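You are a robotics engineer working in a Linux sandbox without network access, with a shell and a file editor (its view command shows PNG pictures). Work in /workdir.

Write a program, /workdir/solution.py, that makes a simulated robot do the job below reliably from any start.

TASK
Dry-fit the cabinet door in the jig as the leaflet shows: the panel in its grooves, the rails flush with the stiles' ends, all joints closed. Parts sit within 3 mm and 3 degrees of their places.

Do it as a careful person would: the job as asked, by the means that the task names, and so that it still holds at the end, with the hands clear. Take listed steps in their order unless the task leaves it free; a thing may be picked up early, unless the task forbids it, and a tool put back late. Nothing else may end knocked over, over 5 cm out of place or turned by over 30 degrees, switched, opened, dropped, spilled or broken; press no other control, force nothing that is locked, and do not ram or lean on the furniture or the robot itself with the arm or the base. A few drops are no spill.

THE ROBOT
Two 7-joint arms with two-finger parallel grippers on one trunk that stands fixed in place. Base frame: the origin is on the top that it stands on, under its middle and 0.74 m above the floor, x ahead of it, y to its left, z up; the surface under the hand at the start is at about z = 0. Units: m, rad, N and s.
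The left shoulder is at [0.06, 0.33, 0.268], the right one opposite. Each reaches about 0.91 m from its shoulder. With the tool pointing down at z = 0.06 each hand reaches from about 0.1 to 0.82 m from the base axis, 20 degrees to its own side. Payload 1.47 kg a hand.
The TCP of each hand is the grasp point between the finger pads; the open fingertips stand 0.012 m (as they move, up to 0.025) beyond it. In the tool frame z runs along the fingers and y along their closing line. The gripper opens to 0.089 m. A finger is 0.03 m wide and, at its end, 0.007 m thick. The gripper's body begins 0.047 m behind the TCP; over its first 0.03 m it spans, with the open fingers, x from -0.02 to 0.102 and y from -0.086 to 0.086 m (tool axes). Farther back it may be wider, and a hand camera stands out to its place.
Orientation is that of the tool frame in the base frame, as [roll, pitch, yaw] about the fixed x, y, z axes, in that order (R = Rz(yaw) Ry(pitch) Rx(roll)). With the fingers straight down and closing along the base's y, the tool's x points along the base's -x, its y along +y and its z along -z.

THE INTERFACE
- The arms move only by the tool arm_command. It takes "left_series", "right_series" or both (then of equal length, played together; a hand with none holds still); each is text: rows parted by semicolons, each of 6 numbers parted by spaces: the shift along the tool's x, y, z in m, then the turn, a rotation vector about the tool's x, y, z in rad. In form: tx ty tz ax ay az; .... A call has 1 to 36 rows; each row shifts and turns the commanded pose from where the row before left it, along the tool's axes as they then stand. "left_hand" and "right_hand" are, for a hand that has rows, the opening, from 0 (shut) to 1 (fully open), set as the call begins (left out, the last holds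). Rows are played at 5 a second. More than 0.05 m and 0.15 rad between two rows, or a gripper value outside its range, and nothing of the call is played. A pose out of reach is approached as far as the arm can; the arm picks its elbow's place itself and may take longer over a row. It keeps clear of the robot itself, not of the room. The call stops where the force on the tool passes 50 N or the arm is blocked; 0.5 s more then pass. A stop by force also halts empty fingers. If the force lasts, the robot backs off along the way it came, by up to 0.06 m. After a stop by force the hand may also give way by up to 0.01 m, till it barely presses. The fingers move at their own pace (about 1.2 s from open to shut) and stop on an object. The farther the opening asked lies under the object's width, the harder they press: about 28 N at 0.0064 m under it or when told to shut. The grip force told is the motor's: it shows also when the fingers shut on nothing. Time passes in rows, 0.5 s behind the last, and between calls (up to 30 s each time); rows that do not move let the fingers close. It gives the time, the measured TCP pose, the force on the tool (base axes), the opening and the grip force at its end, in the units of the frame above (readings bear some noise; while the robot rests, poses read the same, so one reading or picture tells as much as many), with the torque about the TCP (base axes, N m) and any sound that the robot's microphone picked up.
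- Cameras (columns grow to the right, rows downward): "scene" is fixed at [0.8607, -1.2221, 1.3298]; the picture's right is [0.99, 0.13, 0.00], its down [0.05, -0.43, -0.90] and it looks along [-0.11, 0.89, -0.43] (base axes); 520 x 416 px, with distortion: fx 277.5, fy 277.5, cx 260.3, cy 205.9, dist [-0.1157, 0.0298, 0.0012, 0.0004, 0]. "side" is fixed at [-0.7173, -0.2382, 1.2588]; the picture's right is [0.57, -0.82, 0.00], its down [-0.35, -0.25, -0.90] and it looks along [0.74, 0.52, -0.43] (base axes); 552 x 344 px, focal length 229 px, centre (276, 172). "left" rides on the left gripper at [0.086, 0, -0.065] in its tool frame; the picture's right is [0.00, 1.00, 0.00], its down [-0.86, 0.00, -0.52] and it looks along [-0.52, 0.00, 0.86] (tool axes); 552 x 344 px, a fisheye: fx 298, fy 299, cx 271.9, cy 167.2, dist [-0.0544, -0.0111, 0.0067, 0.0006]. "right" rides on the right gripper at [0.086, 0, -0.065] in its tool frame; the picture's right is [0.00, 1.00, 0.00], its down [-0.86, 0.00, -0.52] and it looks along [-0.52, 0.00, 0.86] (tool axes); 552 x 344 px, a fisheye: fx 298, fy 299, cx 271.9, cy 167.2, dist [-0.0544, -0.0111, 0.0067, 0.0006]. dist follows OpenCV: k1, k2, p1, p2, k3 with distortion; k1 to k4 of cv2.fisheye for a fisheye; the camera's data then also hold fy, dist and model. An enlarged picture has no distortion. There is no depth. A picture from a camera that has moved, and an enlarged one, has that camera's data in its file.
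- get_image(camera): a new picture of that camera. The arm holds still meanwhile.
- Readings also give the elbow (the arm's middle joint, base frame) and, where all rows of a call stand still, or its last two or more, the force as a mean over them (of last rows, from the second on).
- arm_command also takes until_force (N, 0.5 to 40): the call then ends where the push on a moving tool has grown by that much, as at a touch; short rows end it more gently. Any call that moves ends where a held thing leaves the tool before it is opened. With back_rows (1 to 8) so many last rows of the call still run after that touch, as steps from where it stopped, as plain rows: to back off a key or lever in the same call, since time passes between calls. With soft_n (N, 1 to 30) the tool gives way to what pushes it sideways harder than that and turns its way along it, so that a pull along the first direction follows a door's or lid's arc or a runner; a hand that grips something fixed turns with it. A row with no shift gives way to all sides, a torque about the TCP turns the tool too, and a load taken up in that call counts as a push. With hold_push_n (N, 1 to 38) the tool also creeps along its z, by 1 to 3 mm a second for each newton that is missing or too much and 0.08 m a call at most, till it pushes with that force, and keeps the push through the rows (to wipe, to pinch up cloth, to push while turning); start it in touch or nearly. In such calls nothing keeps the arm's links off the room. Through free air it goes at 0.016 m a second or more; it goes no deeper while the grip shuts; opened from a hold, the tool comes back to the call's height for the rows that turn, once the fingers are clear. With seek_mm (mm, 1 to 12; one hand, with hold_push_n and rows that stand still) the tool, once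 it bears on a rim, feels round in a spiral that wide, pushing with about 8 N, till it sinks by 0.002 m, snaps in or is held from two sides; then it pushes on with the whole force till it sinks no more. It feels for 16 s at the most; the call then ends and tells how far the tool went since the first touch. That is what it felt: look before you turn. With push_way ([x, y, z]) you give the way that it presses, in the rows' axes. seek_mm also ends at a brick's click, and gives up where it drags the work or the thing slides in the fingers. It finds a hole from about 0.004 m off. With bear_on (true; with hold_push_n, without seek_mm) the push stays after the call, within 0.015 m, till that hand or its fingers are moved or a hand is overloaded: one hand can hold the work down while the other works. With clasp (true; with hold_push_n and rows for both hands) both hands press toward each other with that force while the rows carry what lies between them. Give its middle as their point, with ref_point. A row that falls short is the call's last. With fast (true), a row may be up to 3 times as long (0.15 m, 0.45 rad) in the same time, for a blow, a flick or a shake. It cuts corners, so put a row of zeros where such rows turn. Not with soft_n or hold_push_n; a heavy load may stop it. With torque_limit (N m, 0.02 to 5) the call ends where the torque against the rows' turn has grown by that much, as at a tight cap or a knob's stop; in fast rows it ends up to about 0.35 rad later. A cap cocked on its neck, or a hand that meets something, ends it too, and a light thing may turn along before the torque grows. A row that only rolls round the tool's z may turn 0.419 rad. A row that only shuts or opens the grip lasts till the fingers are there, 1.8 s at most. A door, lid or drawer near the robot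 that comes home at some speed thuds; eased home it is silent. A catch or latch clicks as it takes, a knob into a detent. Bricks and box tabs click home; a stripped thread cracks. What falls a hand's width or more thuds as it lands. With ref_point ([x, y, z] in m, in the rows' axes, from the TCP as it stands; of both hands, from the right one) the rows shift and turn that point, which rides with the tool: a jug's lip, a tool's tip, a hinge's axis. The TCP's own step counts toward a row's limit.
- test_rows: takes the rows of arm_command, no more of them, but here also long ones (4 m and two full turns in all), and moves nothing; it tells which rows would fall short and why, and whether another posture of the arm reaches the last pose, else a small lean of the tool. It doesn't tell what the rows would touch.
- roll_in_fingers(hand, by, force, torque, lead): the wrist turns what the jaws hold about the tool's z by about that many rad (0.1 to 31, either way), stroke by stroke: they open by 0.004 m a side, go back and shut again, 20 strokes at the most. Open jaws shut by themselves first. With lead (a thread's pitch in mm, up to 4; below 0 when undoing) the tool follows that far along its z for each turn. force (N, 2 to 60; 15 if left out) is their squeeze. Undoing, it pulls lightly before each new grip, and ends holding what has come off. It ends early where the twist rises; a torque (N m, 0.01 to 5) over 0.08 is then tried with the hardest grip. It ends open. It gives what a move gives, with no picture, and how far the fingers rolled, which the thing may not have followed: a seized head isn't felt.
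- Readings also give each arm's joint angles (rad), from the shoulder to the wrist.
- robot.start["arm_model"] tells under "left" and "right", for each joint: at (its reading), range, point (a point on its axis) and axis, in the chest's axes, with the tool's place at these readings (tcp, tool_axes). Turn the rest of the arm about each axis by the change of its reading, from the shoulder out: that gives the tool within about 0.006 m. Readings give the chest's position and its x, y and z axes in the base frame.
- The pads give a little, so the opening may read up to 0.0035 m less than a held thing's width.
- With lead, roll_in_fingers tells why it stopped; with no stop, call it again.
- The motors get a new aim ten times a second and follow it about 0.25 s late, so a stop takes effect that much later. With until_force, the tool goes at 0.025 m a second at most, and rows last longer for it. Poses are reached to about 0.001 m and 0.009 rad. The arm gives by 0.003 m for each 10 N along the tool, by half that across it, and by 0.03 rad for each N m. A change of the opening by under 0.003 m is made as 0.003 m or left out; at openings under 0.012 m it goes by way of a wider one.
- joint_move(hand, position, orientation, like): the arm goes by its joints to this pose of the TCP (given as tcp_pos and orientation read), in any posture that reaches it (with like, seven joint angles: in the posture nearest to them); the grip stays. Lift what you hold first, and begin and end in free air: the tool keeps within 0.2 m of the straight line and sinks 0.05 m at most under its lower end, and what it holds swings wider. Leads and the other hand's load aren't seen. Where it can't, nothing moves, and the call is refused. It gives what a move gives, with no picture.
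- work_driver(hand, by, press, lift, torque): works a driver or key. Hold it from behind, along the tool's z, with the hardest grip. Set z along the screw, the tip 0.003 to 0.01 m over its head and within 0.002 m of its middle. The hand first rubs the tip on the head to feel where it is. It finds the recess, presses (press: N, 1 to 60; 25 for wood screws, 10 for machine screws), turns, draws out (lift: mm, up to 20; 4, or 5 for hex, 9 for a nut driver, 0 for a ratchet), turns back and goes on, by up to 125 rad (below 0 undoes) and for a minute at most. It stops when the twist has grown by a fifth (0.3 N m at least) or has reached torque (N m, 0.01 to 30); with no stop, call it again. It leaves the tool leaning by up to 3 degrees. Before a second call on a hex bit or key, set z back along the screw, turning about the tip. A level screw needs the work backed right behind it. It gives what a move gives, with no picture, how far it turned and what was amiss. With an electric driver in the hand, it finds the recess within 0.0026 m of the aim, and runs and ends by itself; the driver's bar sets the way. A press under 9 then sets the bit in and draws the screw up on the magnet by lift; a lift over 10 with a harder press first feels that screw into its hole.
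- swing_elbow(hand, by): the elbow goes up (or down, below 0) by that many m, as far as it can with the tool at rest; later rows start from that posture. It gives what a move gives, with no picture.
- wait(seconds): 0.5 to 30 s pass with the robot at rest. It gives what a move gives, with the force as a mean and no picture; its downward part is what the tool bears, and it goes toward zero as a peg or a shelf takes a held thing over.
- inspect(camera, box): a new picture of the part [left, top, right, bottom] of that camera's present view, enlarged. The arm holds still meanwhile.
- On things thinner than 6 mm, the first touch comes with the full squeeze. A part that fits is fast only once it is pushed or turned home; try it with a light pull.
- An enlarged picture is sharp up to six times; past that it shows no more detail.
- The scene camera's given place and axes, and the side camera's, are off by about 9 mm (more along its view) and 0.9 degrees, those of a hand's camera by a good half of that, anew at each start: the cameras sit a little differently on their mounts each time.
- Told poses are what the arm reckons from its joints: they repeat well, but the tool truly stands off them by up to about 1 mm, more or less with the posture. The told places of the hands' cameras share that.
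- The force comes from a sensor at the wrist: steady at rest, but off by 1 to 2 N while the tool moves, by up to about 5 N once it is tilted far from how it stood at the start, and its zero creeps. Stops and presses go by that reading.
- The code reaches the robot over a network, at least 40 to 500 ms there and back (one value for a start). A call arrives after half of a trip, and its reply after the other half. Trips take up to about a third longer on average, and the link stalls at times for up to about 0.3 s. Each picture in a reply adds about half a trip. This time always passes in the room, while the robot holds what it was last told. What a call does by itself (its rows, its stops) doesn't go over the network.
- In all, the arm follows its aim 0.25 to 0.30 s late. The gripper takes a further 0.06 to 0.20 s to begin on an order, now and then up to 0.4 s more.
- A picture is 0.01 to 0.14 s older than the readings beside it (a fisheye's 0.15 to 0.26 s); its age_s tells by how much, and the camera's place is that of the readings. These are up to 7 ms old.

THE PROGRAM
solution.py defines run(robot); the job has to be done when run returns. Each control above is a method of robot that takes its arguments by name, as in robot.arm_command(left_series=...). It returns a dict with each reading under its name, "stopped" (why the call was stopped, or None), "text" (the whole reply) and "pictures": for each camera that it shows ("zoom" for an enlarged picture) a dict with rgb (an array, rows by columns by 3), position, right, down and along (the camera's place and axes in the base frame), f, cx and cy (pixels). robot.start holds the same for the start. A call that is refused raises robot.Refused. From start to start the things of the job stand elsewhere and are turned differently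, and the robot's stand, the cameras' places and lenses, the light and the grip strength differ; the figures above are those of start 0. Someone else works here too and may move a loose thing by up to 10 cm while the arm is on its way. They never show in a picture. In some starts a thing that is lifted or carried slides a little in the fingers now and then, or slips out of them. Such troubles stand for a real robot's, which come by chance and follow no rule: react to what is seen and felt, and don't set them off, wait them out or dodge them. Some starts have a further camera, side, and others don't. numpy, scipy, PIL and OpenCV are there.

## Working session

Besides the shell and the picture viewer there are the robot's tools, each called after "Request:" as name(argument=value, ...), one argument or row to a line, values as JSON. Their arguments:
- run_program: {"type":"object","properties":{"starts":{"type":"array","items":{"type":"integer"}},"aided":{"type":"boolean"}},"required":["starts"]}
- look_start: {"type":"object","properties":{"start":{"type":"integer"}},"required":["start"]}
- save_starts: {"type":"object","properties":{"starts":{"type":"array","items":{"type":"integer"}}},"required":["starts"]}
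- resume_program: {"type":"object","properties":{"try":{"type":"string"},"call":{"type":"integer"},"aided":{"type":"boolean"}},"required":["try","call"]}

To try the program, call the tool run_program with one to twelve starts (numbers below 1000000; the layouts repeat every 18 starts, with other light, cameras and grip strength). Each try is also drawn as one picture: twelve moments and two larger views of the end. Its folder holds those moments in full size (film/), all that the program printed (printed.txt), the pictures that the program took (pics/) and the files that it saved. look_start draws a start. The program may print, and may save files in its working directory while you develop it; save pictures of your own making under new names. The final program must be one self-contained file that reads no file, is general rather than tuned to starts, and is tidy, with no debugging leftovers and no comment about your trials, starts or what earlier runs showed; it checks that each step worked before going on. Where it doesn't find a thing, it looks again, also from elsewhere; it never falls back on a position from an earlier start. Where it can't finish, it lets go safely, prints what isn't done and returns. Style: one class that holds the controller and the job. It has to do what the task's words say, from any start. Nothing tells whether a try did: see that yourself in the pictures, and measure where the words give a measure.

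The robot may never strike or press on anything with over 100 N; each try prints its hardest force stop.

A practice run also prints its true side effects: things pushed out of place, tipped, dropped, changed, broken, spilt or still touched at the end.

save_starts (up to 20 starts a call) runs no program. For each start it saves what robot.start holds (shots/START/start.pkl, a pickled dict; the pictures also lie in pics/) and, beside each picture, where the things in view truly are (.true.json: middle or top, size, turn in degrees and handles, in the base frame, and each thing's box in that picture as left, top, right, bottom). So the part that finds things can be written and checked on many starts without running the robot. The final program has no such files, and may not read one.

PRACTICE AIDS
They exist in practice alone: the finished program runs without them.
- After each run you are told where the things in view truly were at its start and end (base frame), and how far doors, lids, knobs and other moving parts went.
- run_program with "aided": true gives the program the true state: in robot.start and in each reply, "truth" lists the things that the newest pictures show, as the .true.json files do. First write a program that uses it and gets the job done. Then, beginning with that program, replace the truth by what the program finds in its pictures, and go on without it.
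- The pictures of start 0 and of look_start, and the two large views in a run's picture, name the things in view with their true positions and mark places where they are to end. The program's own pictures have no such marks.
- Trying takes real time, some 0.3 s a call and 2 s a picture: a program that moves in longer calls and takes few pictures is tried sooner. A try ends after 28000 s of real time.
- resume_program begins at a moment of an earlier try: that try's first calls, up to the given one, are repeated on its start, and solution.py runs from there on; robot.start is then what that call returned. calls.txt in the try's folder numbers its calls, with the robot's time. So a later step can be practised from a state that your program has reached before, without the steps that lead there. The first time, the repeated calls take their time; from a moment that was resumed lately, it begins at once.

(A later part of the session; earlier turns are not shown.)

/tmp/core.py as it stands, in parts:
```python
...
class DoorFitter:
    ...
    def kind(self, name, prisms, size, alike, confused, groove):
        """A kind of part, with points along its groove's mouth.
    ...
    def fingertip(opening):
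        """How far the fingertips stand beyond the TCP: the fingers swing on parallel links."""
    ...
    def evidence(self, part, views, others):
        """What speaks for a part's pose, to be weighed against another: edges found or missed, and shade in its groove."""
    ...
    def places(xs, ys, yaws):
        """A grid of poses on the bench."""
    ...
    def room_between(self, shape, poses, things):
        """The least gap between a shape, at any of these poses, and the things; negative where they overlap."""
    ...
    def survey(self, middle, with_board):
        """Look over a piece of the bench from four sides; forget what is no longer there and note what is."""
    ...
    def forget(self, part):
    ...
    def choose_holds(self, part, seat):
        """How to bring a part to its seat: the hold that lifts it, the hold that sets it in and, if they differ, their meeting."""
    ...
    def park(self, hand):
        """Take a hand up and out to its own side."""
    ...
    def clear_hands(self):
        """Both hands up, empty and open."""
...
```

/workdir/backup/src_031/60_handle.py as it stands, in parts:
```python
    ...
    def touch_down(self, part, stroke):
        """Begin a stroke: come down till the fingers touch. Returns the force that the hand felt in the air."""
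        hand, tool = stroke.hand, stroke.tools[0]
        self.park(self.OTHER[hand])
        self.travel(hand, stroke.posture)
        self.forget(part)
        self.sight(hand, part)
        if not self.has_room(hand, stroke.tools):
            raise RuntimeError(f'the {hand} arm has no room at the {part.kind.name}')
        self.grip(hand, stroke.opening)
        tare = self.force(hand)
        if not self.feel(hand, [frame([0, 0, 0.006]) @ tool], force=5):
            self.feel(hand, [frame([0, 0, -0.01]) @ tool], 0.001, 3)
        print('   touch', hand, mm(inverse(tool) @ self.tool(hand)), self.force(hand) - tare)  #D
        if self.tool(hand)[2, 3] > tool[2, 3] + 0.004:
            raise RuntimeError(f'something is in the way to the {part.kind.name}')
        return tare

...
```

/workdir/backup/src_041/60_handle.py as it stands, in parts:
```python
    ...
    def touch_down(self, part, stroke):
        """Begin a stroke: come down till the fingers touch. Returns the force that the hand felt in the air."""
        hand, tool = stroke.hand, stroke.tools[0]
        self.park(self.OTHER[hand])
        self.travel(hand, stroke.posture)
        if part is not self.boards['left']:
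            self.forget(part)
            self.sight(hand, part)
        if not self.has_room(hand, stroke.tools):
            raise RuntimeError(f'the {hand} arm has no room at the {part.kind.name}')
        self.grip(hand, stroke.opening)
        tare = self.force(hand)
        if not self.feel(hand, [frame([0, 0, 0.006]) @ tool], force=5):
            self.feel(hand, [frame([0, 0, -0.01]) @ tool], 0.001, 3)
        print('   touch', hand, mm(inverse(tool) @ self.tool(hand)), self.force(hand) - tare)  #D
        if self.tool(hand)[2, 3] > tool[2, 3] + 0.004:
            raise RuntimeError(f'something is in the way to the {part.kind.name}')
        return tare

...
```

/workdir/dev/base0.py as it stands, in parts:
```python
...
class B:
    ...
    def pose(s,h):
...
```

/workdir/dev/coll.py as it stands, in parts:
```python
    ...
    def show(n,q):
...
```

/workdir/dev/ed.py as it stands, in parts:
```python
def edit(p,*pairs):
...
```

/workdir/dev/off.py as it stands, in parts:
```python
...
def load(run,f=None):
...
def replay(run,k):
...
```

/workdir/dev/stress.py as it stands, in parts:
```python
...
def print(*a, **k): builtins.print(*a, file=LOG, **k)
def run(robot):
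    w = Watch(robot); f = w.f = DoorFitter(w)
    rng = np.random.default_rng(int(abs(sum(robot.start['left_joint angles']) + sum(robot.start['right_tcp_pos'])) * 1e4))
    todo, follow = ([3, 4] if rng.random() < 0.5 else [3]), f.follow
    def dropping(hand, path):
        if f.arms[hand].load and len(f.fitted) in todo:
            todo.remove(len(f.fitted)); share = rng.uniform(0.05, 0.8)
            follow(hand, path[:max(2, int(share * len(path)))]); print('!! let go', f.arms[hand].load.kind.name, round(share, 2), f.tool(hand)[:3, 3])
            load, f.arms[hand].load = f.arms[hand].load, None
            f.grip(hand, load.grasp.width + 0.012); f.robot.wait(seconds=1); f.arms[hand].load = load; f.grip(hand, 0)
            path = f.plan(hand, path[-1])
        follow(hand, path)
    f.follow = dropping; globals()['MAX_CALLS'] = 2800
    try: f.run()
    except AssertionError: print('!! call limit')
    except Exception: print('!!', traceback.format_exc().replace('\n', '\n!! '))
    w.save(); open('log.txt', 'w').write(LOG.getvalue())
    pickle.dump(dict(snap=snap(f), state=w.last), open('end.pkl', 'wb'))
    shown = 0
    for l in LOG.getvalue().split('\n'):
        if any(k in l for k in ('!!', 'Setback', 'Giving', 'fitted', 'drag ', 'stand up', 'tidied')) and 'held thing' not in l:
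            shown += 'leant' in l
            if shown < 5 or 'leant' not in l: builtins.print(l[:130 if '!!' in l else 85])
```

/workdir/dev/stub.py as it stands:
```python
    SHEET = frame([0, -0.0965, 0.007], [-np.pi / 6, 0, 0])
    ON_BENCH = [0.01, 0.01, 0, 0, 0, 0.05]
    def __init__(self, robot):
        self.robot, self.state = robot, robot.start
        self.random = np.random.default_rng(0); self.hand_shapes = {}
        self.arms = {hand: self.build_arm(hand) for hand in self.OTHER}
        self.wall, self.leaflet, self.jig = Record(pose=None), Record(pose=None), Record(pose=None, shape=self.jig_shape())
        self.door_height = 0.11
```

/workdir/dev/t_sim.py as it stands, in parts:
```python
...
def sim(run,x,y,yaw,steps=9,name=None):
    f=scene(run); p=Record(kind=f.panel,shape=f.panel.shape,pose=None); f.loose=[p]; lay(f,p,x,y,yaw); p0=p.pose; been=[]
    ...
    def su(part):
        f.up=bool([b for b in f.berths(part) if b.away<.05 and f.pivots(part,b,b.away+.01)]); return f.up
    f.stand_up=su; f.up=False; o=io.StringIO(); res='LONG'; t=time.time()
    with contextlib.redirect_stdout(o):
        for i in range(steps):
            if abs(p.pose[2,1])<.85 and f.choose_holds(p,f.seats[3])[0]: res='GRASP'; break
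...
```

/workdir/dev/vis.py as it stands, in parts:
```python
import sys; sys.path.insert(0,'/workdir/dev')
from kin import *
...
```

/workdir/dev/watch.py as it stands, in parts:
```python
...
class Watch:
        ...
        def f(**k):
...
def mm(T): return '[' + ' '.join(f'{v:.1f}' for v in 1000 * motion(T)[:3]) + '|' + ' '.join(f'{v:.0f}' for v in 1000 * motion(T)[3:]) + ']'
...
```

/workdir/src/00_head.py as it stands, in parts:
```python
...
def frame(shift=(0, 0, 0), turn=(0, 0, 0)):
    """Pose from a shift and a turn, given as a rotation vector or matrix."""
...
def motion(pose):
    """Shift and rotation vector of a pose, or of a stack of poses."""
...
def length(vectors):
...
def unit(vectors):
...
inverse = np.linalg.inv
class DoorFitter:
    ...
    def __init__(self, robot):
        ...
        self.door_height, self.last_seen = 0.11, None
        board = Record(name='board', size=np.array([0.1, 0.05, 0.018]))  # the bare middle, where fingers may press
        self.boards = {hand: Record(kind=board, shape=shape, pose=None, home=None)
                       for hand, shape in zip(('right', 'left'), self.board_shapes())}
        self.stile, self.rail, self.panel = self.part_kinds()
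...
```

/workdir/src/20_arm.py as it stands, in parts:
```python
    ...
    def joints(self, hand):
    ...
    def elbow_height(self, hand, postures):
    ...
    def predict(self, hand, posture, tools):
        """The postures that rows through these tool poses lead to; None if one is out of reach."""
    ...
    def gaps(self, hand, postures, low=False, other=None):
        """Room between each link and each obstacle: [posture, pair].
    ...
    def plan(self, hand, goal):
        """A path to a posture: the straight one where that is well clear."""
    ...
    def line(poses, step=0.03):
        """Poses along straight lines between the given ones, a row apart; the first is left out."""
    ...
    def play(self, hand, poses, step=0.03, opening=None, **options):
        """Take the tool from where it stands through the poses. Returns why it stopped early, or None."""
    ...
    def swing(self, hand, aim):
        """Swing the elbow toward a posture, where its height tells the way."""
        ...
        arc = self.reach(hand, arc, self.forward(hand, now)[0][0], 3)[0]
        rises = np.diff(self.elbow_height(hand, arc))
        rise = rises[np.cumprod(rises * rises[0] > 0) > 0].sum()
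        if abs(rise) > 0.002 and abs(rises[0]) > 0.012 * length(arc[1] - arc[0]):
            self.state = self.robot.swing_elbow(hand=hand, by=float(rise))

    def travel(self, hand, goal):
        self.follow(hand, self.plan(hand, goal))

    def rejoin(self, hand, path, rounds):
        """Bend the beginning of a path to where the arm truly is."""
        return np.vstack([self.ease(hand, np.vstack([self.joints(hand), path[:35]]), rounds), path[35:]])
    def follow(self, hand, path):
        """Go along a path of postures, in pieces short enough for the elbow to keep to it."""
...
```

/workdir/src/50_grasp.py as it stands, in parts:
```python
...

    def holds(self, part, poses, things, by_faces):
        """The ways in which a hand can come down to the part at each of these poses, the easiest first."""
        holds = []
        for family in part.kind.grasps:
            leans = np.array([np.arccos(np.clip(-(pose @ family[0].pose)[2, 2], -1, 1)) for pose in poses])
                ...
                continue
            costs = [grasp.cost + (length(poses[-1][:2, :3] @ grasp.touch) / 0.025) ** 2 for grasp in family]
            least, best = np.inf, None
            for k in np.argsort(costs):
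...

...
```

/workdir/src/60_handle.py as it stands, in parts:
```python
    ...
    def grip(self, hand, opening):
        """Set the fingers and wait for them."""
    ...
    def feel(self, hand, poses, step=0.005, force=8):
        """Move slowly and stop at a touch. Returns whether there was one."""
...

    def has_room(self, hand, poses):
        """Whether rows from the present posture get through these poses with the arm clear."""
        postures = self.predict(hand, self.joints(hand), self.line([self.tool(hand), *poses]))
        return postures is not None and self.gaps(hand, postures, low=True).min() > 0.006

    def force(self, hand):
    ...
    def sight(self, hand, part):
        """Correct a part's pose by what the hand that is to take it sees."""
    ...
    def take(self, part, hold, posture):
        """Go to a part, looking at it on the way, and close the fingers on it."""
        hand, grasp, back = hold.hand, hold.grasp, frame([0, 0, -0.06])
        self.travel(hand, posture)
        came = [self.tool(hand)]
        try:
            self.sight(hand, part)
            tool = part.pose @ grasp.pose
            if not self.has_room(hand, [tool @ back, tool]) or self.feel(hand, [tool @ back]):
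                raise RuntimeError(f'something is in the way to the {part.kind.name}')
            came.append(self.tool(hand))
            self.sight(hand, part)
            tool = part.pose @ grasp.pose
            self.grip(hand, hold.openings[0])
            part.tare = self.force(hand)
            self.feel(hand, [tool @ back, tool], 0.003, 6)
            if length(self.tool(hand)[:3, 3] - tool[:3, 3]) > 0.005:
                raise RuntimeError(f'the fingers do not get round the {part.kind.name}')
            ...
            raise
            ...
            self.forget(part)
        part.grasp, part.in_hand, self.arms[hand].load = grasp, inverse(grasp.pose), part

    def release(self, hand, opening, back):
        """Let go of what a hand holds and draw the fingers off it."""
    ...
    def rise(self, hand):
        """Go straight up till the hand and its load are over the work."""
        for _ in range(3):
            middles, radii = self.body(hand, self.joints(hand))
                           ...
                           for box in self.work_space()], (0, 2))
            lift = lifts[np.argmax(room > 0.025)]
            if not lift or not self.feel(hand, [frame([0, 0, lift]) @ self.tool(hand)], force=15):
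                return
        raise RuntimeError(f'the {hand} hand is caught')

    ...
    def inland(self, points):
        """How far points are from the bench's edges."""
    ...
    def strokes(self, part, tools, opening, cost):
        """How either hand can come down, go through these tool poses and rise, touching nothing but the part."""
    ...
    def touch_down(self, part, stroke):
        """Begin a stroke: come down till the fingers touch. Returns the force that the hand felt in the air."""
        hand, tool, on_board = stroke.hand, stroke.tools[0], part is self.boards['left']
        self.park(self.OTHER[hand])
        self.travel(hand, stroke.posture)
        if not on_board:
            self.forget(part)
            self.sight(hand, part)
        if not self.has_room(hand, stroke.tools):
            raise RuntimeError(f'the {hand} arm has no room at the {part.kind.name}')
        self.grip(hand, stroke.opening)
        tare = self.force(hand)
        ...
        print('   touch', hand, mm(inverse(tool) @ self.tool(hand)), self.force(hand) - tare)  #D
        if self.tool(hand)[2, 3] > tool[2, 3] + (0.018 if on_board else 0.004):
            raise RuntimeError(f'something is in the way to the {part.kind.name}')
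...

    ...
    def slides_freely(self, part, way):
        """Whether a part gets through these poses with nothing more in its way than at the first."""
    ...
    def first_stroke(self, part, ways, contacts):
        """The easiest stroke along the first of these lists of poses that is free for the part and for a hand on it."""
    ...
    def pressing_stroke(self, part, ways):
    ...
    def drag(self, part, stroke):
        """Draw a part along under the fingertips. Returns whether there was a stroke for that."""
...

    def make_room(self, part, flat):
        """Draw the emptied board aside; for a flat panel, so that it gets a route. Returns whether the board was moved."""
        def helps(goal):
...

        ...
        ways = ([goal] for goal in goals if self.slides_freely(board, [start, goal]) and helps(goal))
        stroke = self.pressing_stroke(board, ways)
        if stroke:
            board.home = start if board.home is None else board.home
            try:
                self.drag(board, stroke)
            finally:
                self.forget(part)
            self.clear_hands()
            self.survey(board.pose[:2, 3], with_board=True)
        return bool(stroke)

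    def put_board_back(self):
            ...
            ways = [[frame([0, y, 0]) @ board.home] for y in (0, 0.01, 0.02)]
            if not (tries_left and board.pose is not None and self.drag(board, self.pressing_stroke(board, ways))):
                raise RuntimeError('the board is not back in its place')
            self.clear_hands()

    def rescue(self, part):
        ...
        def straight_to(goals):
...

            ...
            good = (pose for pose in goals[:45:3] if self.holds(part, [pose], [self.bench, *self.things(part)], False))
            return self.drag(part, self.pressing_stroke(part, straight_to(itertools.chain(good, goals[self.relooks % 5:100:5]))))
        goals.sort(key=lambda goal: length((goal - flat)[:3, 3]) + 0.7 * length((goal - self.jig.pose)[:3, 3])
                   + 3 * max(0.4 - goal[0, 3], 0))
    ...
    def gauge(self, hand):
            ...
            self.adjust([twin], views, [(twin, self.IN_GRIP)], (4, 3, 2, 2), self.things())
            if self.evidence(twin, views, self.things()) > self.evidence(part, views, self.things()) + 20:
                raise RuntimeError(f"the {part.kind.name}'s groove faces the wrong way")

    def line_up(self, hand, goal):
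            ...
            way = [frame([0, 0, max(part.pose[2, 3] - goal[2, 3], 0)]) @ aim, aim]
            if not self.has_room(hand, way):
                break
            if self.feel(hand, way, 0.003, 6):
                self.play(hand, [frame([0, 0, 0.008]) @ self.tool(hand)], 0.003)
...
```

```bash
cd /workdir && cat dev/ed.py && cat > /tmp/e.py <<'E'
import sys; sys.path.insert(0,'/workdir/dev')
from ed import edit
edit('/workdir/src/20_arm.py',
("""        \"\"\"Swing the elbow toward a posture, where its height tells the way.\"\"\"""",
 """        \"\"\"Swing the elbow toward a posture, as far as it has room and its height tells the way.\"\"\""""),
("""        rises = np.diff(self.elbow_height(hand, arc))
        rise = rises[np.cumprod(rises * rises[0] > 0) > 0].sum()
""","""        rises, room = np.diff(self.elbow_height(hand, arc)), self.gaps(hand, arc).min(1)
        rise = rises @ np.cumprod((rises * rises[0] > 0) & (room[1:] > min(0.006, room[0] - 5e-4)))
"""),
("""        self.follow(hand, self.plan(hand, goal))
""","""        self.follow(hand, self.plan(hand, goal))
        if length(goal - self.joints(hand)) > 0.08:
            self.swing(hand, goal)
"""))
edit('/workdir/src/50_grasp.py',
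("""    def holds(self, part, poses, things, by_faces):
        \"\"\"The ways in which a hand can come down to the part at each of these poses, the easiest first.\"\"\"
        holds = []
""","""    def holds(self, part, poses, things, by_faces, by_ends=False):
        \"\"\"The ways in which a hand can come down to the part at each of these poses, the easiest first.

        A stile that is lifted by its end swings in the fingers, so that is the last resort.
        \"\"\"
        holds, longest = [], np.inf if by_ends else 0.07 + 0.008 * self.relooks
"""),
("""            costs = [grasp.cost + (length(poses[-1][:2, :3] @ grasp.touch) / 0.025) ** 2 for grasp in family]
""","""            levers = length(np.array([grasp.touch for grasp in family]) @ poses[-1][:2, :3].T)
            costs = np.where(levers < longest, (levers / 0.025) ** 2, np.inf) + [grasp.cost for grasp in family]
"""))
edit('/workdir/src/60_handle.py',
("""    def has_room(self, hand, poses):
        \"\"\"Whether rows from the present posture get through these poses with the arm clear.\"\"\"
        postures = self.predict(hand, self.joints(hand), self.line([self.tool(hand), *poses]))
        return postures is not None and self.gaps(hand, postures, low=True).min() > 0.006
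""","""    def clearance(self, hand, poses):
        \"\"\"The least room that the arm has on rows from its present posture through these poses.\"\"\"
        postures = self.predict(hand, self.joints(hand), self.line([self.tool(hand), *poses]))
        return -np.inf if postures is None else self.gaps(hand, postures, low=True).min()

    def need_room(self, hand, poses):
        if self.clearance(hand, poses) < 0.006:
            raise RuntimeError(f'the {hand} arm has no room to work')
"""),
("""        hand, grasp, back = hold.hand, hold.grasp, frame([0, 0, -0.06])
        self.travel(hand, posture)
        came = [self.tool(hand)]
        try:
            self.sight(hand, part)
            tool = part.pose @ grasp.pose
            if not self.has_room(hand, [tool @ back, tool]) or self.feel(hand, [tool @ back]):
                raise RuntimeError(f'something is in the way to the {part.kind.name}')
            came.append(self.tool(hand))
            self.sight(hand, part)
            tool = part.pose @ grasp.pose
            self.grip(hand, hold.openings[0])
            part.tare = self.force(hand)
            self.feel(hand, [tool @ back, tool], 0.003, 6)
""","""        def way_in():
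            self.sight(hand, part)
            way = [part.pose @ grasp.pose @ frame([0, 0, -back]) for back in (0.06, 0)]
            self.need_room(hand, way)
            return way

        hand, grasp = hold.hand, hold.grasp
        self.travel(hand, posture)
        came = [self.tool(hand)]
        try:
            if self.feel(hand, way_in()[:1]):
                raise RuntimeError(f'something is in the way to the {part.kind.name}')
            came.append(self.tool(hand))
            before, tool = way_in()
            self.grip(hand, hold.openings[0])
            part.tare = self.force(hand)
            self.feel(hand, [before, tool], 0.003, 6)
"""),
("""        part.grasp, part.in_hand, self.arms[hand].load = grasp, inverse(grasp.pose), part
""","""        part.grasp, part.in_hand, part.doubt, self.arms[hand].load = grasp, inverse(grasp.pose), 0, part
"""),
("""        \"\"\"Go straight up till the hand and its load are over the work.\"\"\"
""","""        \"\"\"Go up till the hand and its load are over the work. An empty hand goes aslant where its elbow needs that.\"\"\"
"""),
("""            lift = lifts[np.argmax(room > 0.025)]
            if not lift or not self.feel(hand, [frame([0, 0, lift]) @ self.tool(hand)], force=15):
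                return
""","""            lift, now = lifts[np.argmax(room > 0.025)], self.hand(hand)
            straight, *aslant = ([frame([0, 0, min(lift, 0.04)]) @ now.pose, frame([out, 0, lift]) @ now.pose]
                                 for out in ((0,) if self.arms[hand].load else (0, 0.04, 0.08, 0.12, -0.05)))
            ways = [straight] + [way for way in aslant if self.room_between(now.shape, self.line(way), self.things()) > 0.01]
            if not lift or not self.feel(hand, max(ways, key=lambda way: min(self.clearance(hand, way), 0.015)), force=15):
                return
"""),
("""        if not self.has_room(hand, stroke.tools):
            raise RuntimeError(f'the {hand} arm has no room at the {part.kind.name}')
""","""        self.need_room(hand, stroke.tools)
"""),
("""        hand, tool, on_board = stroke.hand, stroke.tools[0], part is self.boards['left']
""","""        hand, tool = stroke.hand, stroke.tools[0]
"""),
("        if not on_board:\n","        if part is not self.boards['left']:\n"),
("tool[2, 3] + (0.018 if on_board else 0.004):","tool[2, 3] + 0.004:"),
("""            if not self.has_room(hand, way):
                break
""","""            self.need_room(hand, way)
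"""),
("""            if self.evidence(twin, views, self.things()) > self.evidence(part, views, self.things()) + 20:
""","""            part.doubt += self.evidence(twin, views, self.things()) - self.evidence(part, views, self.things())
            if part.doubt > 20:
"""),
("""    def make_room(self, part, flat):
""","""    def pinches(self, way):
        \"\"\"Tool poses, with opening and cost, that set the fingertips on the board astride a pair of its strips.\"\"\"
        for lean, x, y, bearing in itertools.product((0, 0.4, -0.4), (0, 0.04, -0.04, 0.07, -0.07), (0.045, -0.045), (0, np.pi)):
            tips = way[0] @ frame([x, y, 0.009], [0, 0, bearing]) @ frame(turn=[0, np.pi + lean, 0])
            yield tips @ frame([-0.015 * np.sign(lean), 0, -self.fingertip(0.048)]), 0.048, 8 * abs(lean) + 50 * abs(x)

    def move_board(self, stroke):
        hand, board = stroke.hand, self.boards['left']
        board.home = board.pose if board.home is None else board.home
        self.touch_down(board, stroke)
        tools = frame([0, 0, self.tool(hand)[2, 3] - stroke.tools[0][2, 3] + 0.004]) @ np.array(stroke.tools)
        self.play(hand, tools[:1])
        self.grip(hand, 0)
        self.feel(hand, frame([0, 0, 0.001]) @ tools, force=12)
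        print('   hauled', self.state['stopped'], self.state[hand + '_grip_width'], self.state[hand + '_contact_force'], mm(inverse(tools[-1]) @ self.tool(hand)))  #D
        board.pose = self.tool(hand) @ inverse(tools[0]) @ board.pose
        board.pose = self.places(*board.pose[:2, 3:], motion(board.pose)[5:])[0]
        self.release(hand, stroke.opening, 0.03)
        self.clear_hands()

    def make_room(self, part, flat):
"""),
("""        stroke = self.pressing_stroke(board, ways)
        if stroke:
            board.home = start if board.home is None else board.home
            try:
                self.drag(board, stroke)
            finally:
                self.forget(part)
            self.clear_hands()
            self.survey(board.pose[:2, 3], with_board=True)
""","""        stroke = self.first_stroke(board, ways, self.pinches)
        if stroke:
            self.forget(part)
            self.move_board(stroke)
            self.survey(board.pose[:2, 3], with_board=True)
"""),
("""            if not (tries_left and board.pose is not None and self.drag(board, self.pressing_stroke(board, ways))):
                raise RuntimeError('the board is not back in its place')
            self.clear_hands()
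""","""            stroke = tries_left and board.pose is not None and self.first_stroke(board, ways, self.pinches)
            if not stroke:
                raise RuntimeError('the board is not back in its place')
            self.move_board(stroke)

    def pull_clear(self, part):
        \"\"\"Draw a stile lengthwise, by its end, to where it can be grasped nearer its middle. Returns whether it could.\"\"\"
        things = [self.bench, *self.things(part)]
        holds = self.holds(part, [part.pose], things, False, by_ends=True)
        for distance, hold in itertools.product((0.08, 0.12, 0.16), holds[:6]):
            move = frame(distance * unit(part.pose[:3, 0] * hold.grasp.touch[0] * [1, 1, 0]))
            goal, tool = move @ part.pose, part.pose @ hold.grasp.pose
            if (self.inland(goal[None, :3, 3]) > 0.08 and self.slides_freely(part, [part.pose, goal])
                    and self.holds(part, [goal], things, False)):
                for stroke in self.strokes(part, [tool, move @ tool], hold.openings[0], 0):
                    if stroke.hand == hold.hand:
                        print('   drag out', show(hold, part.pose), goal[:3, 3])  #D
                        self.park(self.OTHER[hold.hand])
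                        self.take(part, hold, stroke.posture)
                        self.feel(hold.hand, [frame([0, 0, 0.002]), frame([0, 0, 0.002]) @ move] @ self.tool(hold.hand))
                        self.release(hold.hand, hold.openings[0], 0.05)
                        return True
        return False
"""),
("""            return self.drag(part, self.pressing_stroke(part, straight_to(itertools.chain(good, goals[self.relooks % 5:100:5]))))
""","""            ways = straight_to(itertools.chain(good, goals[self.relooks % 5:100:5]))
            return part.kind is self.stile and self.pull_clear(part) or self.drag(part, self.pressing_stroke(part, ways))
"""))
edit('/workdir/src/00_head.py',
("""        board = Record(name='board', size=np.array([0.1, 0.05, 0.018]))  # the bare middle, where fingers may press
        self.boards = {hand: Record(kind=board, shape=shape, pose=None, home=None)
""","""        self.boards = {hand: Record(kind=Record(name='board'), shape=shape, pose=None, home=None)
"""))
E
python3 /tmp/e.py; grep -n "has_room" src/* dev/*.py
```

```text
def edit(p,*pairs):
    s=open(p).read()
    for a,b in pairs:
        assert s.count(a)==1,(p,a,s.count(a)); s=s.replace(a,b)
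    open(p,'w').write(s)
def between(p,a,b,new):
    s=open(p).read(); i=s.index(a); j=s.index(b,i) if b else len(s); open(p,'w').write(s[:i]+new+s[j:])
```

```bash
cd /workdir && cat > /tmp/e.py <<'E'
import sys; sys.path.insert(0,'/workdir/dev')
from ed import edit
edit('/workdir/src/60_handle.py',
("frame([-0.015 * np.sign(lean), 0,","frame([0.015 * np.sign(lean), 0,"),
("""        self.feel(hand, frame([0, 0, 0.001]) @ tools, force=12)
""","""        self.feel(hand, tools, force=12)
"""),
("""        board.pose = self.tool(hand) @ inverse(tools[0]) @ board.pose
        board.pose = self.places(*board.pose[:2, 3:], motion(board.pose)[5:])[0]
""","""        board.pose = stroke.goal
"""),
("""    def move_board(self, stroke):
""","""    def move_board(self, stroke):
        \"\"\"Pinch a pair of the board's strips and draw it along.\"\"\"
"""))
edit('/workdir/dev/t_sim.py',("    f.stand_up=su;","    def mb(s): b=f.boards['left']; b.home=b.pose if b.home is None else b.home; b.pose=s.goal; f.last=(b,s)\n    f.move_board=mb; f.stand_up=su;"))
E
python3 /tmp/e.py; ls runs/040_*/end.pkl | wc -l; time dev/py dev/t_sim.py 4 1 2>&1 | cut -c1-100
```

```text
10
201 (0.484,0.481,0.45) z26 t0 UP3 6s
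201 (0.369,0.238,1.33) z3 t0 UP1 5s
201 (0.422,0.275,1.73) z14 t9 UP2 5s
201 (0.481,0.406,1.69) z26 t0 UP2 8s
202 (0.408,0.420,0.95) z22 t14 UP3 4s
202 (0.405,0.220,2.36) z13 t8 UP4 11s
202 (0.441,0.304,3.08) z26 t0 UP3 10s
202 (0.434,0.353,2.88) z26 t0 UP3 11s
203 (0.506,0.321,1.44) z26 t0 UP2 6s
203 (0.472,0.364,2.68) z26 t0 UP3 21s
203 (0.412,0.219,2.64) z14 t14 UP2 6s
203 (0.453,0.314,2.37) z26 t0 UP2 6s
204 (0.425,0.431,2.15) z26 t0 UP3 6s
204 (0.482,0.193,2.52) z14 t14 UP2 5s
204 (0.425,0.151,2.69) z31 t32 UP3 44s
204 (0.524,0.453,1.48) z19 t13 UP3 5s
206 (0.391,0.438,0.89) z25 t15 UP3 5s
206 (0.427,0.363,2.53) z26 t0 UP2 5s
206 (0.439,0.281,1.85) z20 t18 UP2 4s
206 (0.478,0.376,2.89) z26 t0 UP4 11s
207 (0.356,0.456,2.07) z17 t11 UP2 5s
207 (0.514,0.412,0.66) z26 t0 UP3 5s
207 (0.415,0.263,1.00) z26 t2 UP3 8s
207 (0.360,0.368,1.35) z16 t13 UP2 5s
208 (0.520,0.360,2.55) z26 t0 UP3 6s
208 (0.545,0.327,0.62) z26 t0 UP2 4s
208 (0.412,0.218,2.40) z18 t14 UP3 5s
208 (0.410,0.373,1.43) z19 t19 UP2 4s
209 (0.507,0.439,2.28) z26 t0 UP3 5s
209 (0.390,0.197,0.89) z9 t4 UP4 10s
209 (0.401,0.239,1.81) z16 t16 UP4 8s
209 (0.497,0.414,2.49) z26 t0 UP3 6s
212 (0.448,0.347,2.88) z26 t0 UP2 4s
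212 (0.393,0.310,0.24) z19 t11 UP2 5s
212 (0.456,0.418,0.93) z26 t0 UP3 6s
212 (0.444,0.320,0.47) z26 t0 UP2 5s
214 (0.379,0.273,0.93) z18 t10 UP3 5s
214 (0.397,0.269,0.73) z20 t12 UP3 5s
214 (0.378,0.268,3.06) z17 t11 UP4 17s
214 (0.460,0.384,1.64) z25 t14 UP2 7s
real	3m4.169s
user	5m41.878s
sys	0m4.597s
```

```bash
cd /workdir; cat > dev/t_tmp.py <<'E'
from off import *
import core; core.mm=mm; core.show=show
from builtins import print
for k in (40,54,69):
    f,P=replay('041_start216',k); f.state=P[k-1]['state']
    f.take=f.feel=f.release=f.park=lambda *a,**k:None
    for p in [p for p in f.loose if p.kind is f.stile]:
        t=time.time(); print(k,p.pose[:3,3],p.pose[:3,0],p.pose[:3,2],f.choose_holds(p,f.seats[0])[0] is not None, f.pull_clear(p),round(time.time()-t))
E
dev/py dev/t_tmp.py 2>&1 | cut -c1-200; tail -5 dev/t_esc3.py; ls shots | tr '\n' ' '
```

```text
40 [ 0.542  -0.2505  0.0367] [-0.9999  0.0151 -0.0008] [-0.0009 -0.008   1.    ] False False 9
   drag out r w19 o[45] t[111   0 -10] lean1 c25 [ 0.4389 -0.2836  0.0371]
40 [ 0.5189 -0.2832  0.0371] [-1.     -0.0049 -0.0003] [ 0.0002  0.0107 -0.9999] False True 8
   drag out r w19 o[45] t[-111    0  -10] lean0 c25 [ 0.4393 -0.2829  0.037 ]
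54 [ 0.5193 -0.2826  0.037 ] [ 1.      0.0038 -0.0036] [-0.0036 -0.0065 -1.    ] False True 7
54 [ 0.5421 -0.2508  0.0366] [-0.9999  0.0143  0.0005] [ 0.0004 -0.0069  1.    ] False False 9
   drag out r w19 o[45] t[  0   0 -10] lean1 c2 [ 0.5183 -0.2841  0.0677]
69 [ 0.5183 -0.2841  0.0677] [-1.     -0.0083  0.0043] [-0.0042 -0.0139 -0.9999] True True 9
69 [ 0.5423 -0.2676  0.0307] [-1.     -0.0039  0.0014] [ 0.004 -0.999  0.045] False False 5
    try: f.get_ready(); print(worst(f,'left',f.joints('left'))[0],round(time.time()-t))
    except RuntimeError as e: print('FAIL',e)
    return out
with Pool(2) as p:
    for o in p.imap(job,map(int,sys.argv[1:])): print(*o,flush=True)
0 1 10 1000 1001 11 12 13 14 15 16 17 18 2 20 21 3 32 36 37 38 39 4 40 41 42 43 44 45 46 47 48 49 5 50 51 52 53 54 55 56 57 58 59 6 60 61 62 63 64 65 66 67 68 69 7 70 71 72 73 74 75 8 9 
```

```bash
cd /workdir && cat > /tmp/e.py <<'E'
import sys; sys.path.insert(0,'/workdir/dev')
from ed import edit
edit('/workdir/src/60_handle.py',
("""        holds = self.holds(part, [part.pose], things, False, by_ends=True)
""","""        holds = [hold for hold in self.holds(part, [part.pose], things, False, by_ends=True) if abs(hold.grasp.touch[0]) > 0.05]
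"""))
E
python3 /tmp/e.py; cat dev/mkresume.py dev/resume.py | cut -c1-300 | head -40; time dev/py dev/t_esc3.py 0 1 2 3 4 5 6 7 8 9 10 11 12 13 14 15 16 17 2>&1 | cut -c1-220
```

```text
# usage: mkresume.py RUN picidx [python statements run before assemble]
import sys,pickle,os,base64
run,k=sys.argv[1],int(sys.argv[2]); P=pickle.load(open(f'/workdir/runs/{run}/pics.pkl','rb')); c=P[k]
main=open('/workdir/dev/main.py').read()
extra=sys.argv[3] if len(sys.argv)>3 else 'pass'
main=main.replace("    try: f.run()",f"    def ready():\n        unsnap(f, pickle.loads({pickle.dumps(c['snap'])!r}))\n        {extra}\n    f.get_ready = ready; globals()['MAX_CALLS'] = {os.environ.get('CALLS',300)}\n    try: f.run()")
open('/workdir/dev/resume.py','w').write(main); os.system('/workdir/dev/build resume'); print('call',c['call']-1,c['stack'])
import builtins, io, traceback
LOG = io.StringIO()
def print(*a, **k): builtins.print(*a, file=LOG, **k)
def run(robot):
    w = Watch(robot); f = w.f = DoorFitter(w)
    def ready():
        unsnap(f, pickle.loads(b'\x80\x04\x95h\x08\x00\x00\x00\x00\x00\x00}\x94(\x8c\x03jig\x94\x8c\x16numpy._core.multiarray\x94\x8c\x0c_reconstruct\x94\x93\x94\x8c\x05numpy\x94\x8c\x07ndarray\x94\x93\x94K\x00\x85\x94C\x01b\x94\x87\x94R\x94(K\x01K\x04K\x04\x86\x94h\x05\x8c\x05dtype\x94\x93\x94\x8c\
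        pass
    f.get_ready = ready; globals()['MAX_CALLS'] = 330
    try: f.run()
    except AssertionError: print('!! call limit')
    except Exception: print('!!', traceback.format_exc().replace('\n', '\n!! '))
    w.save(); open('log.txt', 'w').write(LOG.getvalue())
    pickle.dump(dict(snap=snap(f), state=w.last), open('end.pkl', 'wb'))
    shown = 0
    for l in LOG.getvalue().split('\n'):
        if any(k in l for k in ('!!', 'Setback', 'Giving', 'fitted', 'drag ', 'clear')) and 'held thing' not in l:
            shown += 'leant' in l
            if shown < 5 or 'leant' not in l: builtins.print(l[:130 if '!!' in l else 70])
0 [0.197 0.043] 1.4 slide [-0.1 -0.  -0. ] [ 1.7 -0.9] 27 (1, 'rod', 0.016) | slide [ 0.  0. -0.] [ 1.5 -0.5] (2, 'rod', 0.06) 23
1 [0.19  0.045] 1.71 slide [-0.09  0.    0.  ] [ 2.2 -1.2] 13 (1, 'rod', 0.015) | 8 (0, 'leaflet', 0.003) | slide [0. 0. 0.] [ 2.  -0.5] (2, 'rod', 0.06) 28
2 [ 0.184 -0.006] 1.62 slide [-0.06 -0.02  0.  ] [ 2.3 -1.2] 23 (1, 'rod', 0.015) | slide [-0. -0.  0.] [ 1.6 -0.7] (0, 'leaflet', 0.045) 31
3 no truth
4 [0.206 0.033] 1.61 slide [-0.1  0.  -0. ] [ 1.6 -0.8] 29 (1, 'rod', 0.015) | 2 (0, 'leaflet', 0.057) | slide [-0.  0. -0.] [ 1.6 -0.4] (2, 'rod', 0.06) 28
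5 [0.174 0.041] 1.55 slide [-0.1  -0.02  0.12] [ 1.9 -0.8] 20 (1, 'rod', 0.016) | 3 (0, 'leaflet', 0.054) | slide [0. 0. 0.] [ 1.6 -0.4] (0, 'leaflet', 0.058) 29
6 [0.165 0.003] 1.52 slide [-0.06 -0.03  0.12] [ 2.3 -1.3] 26 (1, 'rod', 0.016) | 2 (0, 'leaflet', 0.051) | slide [ 0.  0. -0.] [ 2.4 -1. ] (2, 'rod', 0.06) 34
7 [0.169 0.016] 1.54 slide [-0.08 -0.03  0.12] [ 2.1 -0.7] 21 (1, 'rod', 0.015) | 3 (0, 'leaflet', 0.055) | slide [0. 0. 0.] [ 2.3 -0.4] (2, 'rod', 0.06) 30
8 [0.208 0.033] 1.55 slide [-0.09  0.    0.  ] [ 1.6 -0.7] 20 (1, 'rod', 0.016) | slide [0. 0. 0.] [ 1.5 -0.4] (2, 'rod', 0.06) 28
9 [0.197 0.014] 1.61 slide [-0.08 -0.01 -0.  ] [ 1.6 -0.8] 21 (1, 'rod', 0.015) | 2 (2, 'rod', 0.06) | slide [ 0.  0. -0.] [ 1.6 -0.5] (2, 'rod', 0.06) 32
10 [ 0.206 -0.017] 1.5 slide [-0.04  0.   -0.  ] [ 1.6 -0.7] 25 (1, 'rod', 0.015) | slide [-0.  0. -0.] [ 1.5 -0.5] (2, 'rod', 0.06) 22
11 no truth
12 [ 0.196 -0.036] 1.41 slide [-0.02 -0.   -0.  ] [ 1.6 -0.9] 27 (1, 'rod', 0.016) | slide [-0. -0. -0.] [ 1.6 -0.8] (2, 'rod', 0.06) 22
13 no truth
14 [ 0.186 -0.047] 1.5 7 (1, 'rod', 0.013) | (2, 'rod', 0.06) 13
15 no truth
16 [ 0.177 -0.046] 1.52 8 (1, 'rod', 0.015) | (2, 'rod', 0.06) 14
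17 [0.198 0.042] 1.54 slide [-0.1  -0.01  0.  ] [ 1.9 -0.7] 26 (1, 'rod', 0.016) | slide [ 0. -0.  0.] [ 1.6 -0.3] (0, 'leaflet', 0.053) 27
real	3m18.217s
user	6m1.820s
sys	0m11.437s
```

```bash
cd /workdir && CALLS=160 dev/py dev/mkresume.py 041_start216 34
```

```text
call 320 ['<module>', 'run', 'run', 'assemble', 'fill', 'examine', 'views_of']
```

Request:
resume_program(
  try="041_start216",
  call=320,
)

```text
start 216: the program ran to its end; ended at 1054 s after 160 calls; force stops 0; side effects: none; picture: runs/042_start216/film.png
truly, at the start (base frame, m): door jig middle [0.466, 0.02, 0.055], turned -102.0 degrees; grooved stile middle [0.539, -0.248, 0.038], turned -179.0 degrees; tenoned rail middle [0.585, 0.445, 0.047], turned 179.0 degrees; tenoned rail middle [0.362, 0.337, 0.015], turned -174.0 degrees; thin door panel middle [0.43, 0.389, 0.056], turned 86.0 degrees; grooved stile middle [0.518, -0.283, 0.038], turned -180.0 degrees; rail board middle [0.475, 0.387, 0.012], turned 86.0 degrees; leaflet middle [0.197, 0.043, 0.133], turned 80.0 degrees; stile board middle [0.518, -0.248, 0.011], turned 90.0 degrees
truly, at the end (base frame, m): door jig middle [0.466, 0.02, 0.055], turned -102.0 degrees; grooved stile middle [0.466, 0.02, 0.049], turned -102.0 degrees; tenoned rail middle [0.585, 0.445, 0.047], turned 179.0 degrees; tenoned rail middle [0.362, 0.337, 0.015], turned -174.0 degrees; thin door panel middle [0.43, 0.389, 0.056], turned 86.0 degrees; grooved stile middle [0.437, -0.284, 0.038], turned -179.0 degrees; rail board middle [0.475, 0.387, 0.012], turned 86.0 degrees; stile board middle [0.518, -0.248, 0.011], turned 90.0 degrees; leaflet middle [0.197, 0.044, 0.133], turned 80.0 degrees
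   drag out r w19 o[45] t[111   0 -10] lean0 c25 [ 0.4389 -0.2837  0.037 ]
!! call limit
```

```bash
cd /workdir && cut -c1-160 runs/042_start216/log.txt; ls runs/042_start216; cat > dev/t_tmp.py <<'E'
from off import *
from builtins import print
import collections
T=pickle.load(open('runs/042_start216/trace.pkl','rb')); print(collections.Counter((t[1],t[3][-1]+'<'+t[3][-2]) for t in T))
E
dev/py dev/t_tmp.py
```

```text
<0><1><2>   examine stile 0.82 [-0.4 0.0 0.5|3 -1 0]
10 bottom stile None None
<3><4><5>   examine stile 0.86 [-0.5 0.1 -0.6|-6 3 1]
22 bottom stile None None
   drag out r w19 o[45] t[111   0 -10] lean0 c25 [ 0.4389 -0.2837  0.037 ]
<6>   sight right 0.7 [-0.1 -0.3 0.0|-0 -0 -0]
<7>   sight right 0.75 [0.1 -0.0 -0.1|-0 0 -0]
   gripped 0.0192 [0.1, 0.3, -0.2] [0.1 0.2 0.2|8 -3 -7]
<8><9><10><11>   find stile [0.8, 0.8, 0.76]
   find stile [0.77, 0.71, 0.69]
<12><13><14>   examine stile 0.83 [0.1 -0.7 0.5|-30 1 0]
109 bottom stile r w19 o[45, 45] t[40  0 18] lean0 c8 None
<15>   sight right 0.7 [0.1 0.2 -0.1|-0 0 -0]
<16>   sight right 0.75 [0.5 -0.1 0.1|0 -0 -0]
   gripped 0.0187 [0.1, 0.4, 0.1] [-0.2 0.2 0.8|7 -0 -3]
   weight stile 1.8 False
<17><18>   gauge 0.81 [0.81, 0.81] slip [-0.4 -0.1 1.3|-1 -2 -1] off [-0.5 0.2 31.2|-1 -3 1]
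<19><20>   gauge 0.79 [0.84, 0.8] slip [-0.1 -0.3 -0.4|-1 2 -2] off [0.1 -0.5 0.4|-2 -1 -1]
   lower 0 0 [0.8 -0.2 0.1|2 1 1] [0.0, 0.3, -0.8] [0.11, -0.01, 0.01] True
<21><22>   check bottom stile 0.83 [0.5 0.1 -0.2|-0 2 1]
!! call limit
cpu 54 calls 160 pics 23
calls.txt
end.pkl
film
film.png
log.txt
pics
pics.pkl
printed.txt
solution.py
trace.pkl
Counter({('arm_command', 'play<follow'): 58, ('swing_elbow', 'swing<follow'): 26, ('arm_command', 'play<feel'): 16, ('wait', 'picture<views_of'): 13, ('arm_command', 'play<grip'): 9, ('wait', 'picture<sight'): 4, ('swing_elbow', 'swing<travel'): 3, ('wait', 'picture<door_views'): 3, ('wait', 'force<take'): 2, ('arm_command', 'play<release'): 2, ('wait', 'force<lift'): 1})
```

```bash
cd /workdir && sed -i 's/todo, follow = (\[3, 4\] if rng.random() < 0.5 else \[3\]), f.follow/todo, follow = [int(rng.choice([3, 3, 3, 3, 3, 2, 1, 4, 0]))], f.follow/' dev/stress.py && grep -c "rng.choice" dev/stress.py && dev/build stress && cp -r src backup/src_043
```

```text
1
```

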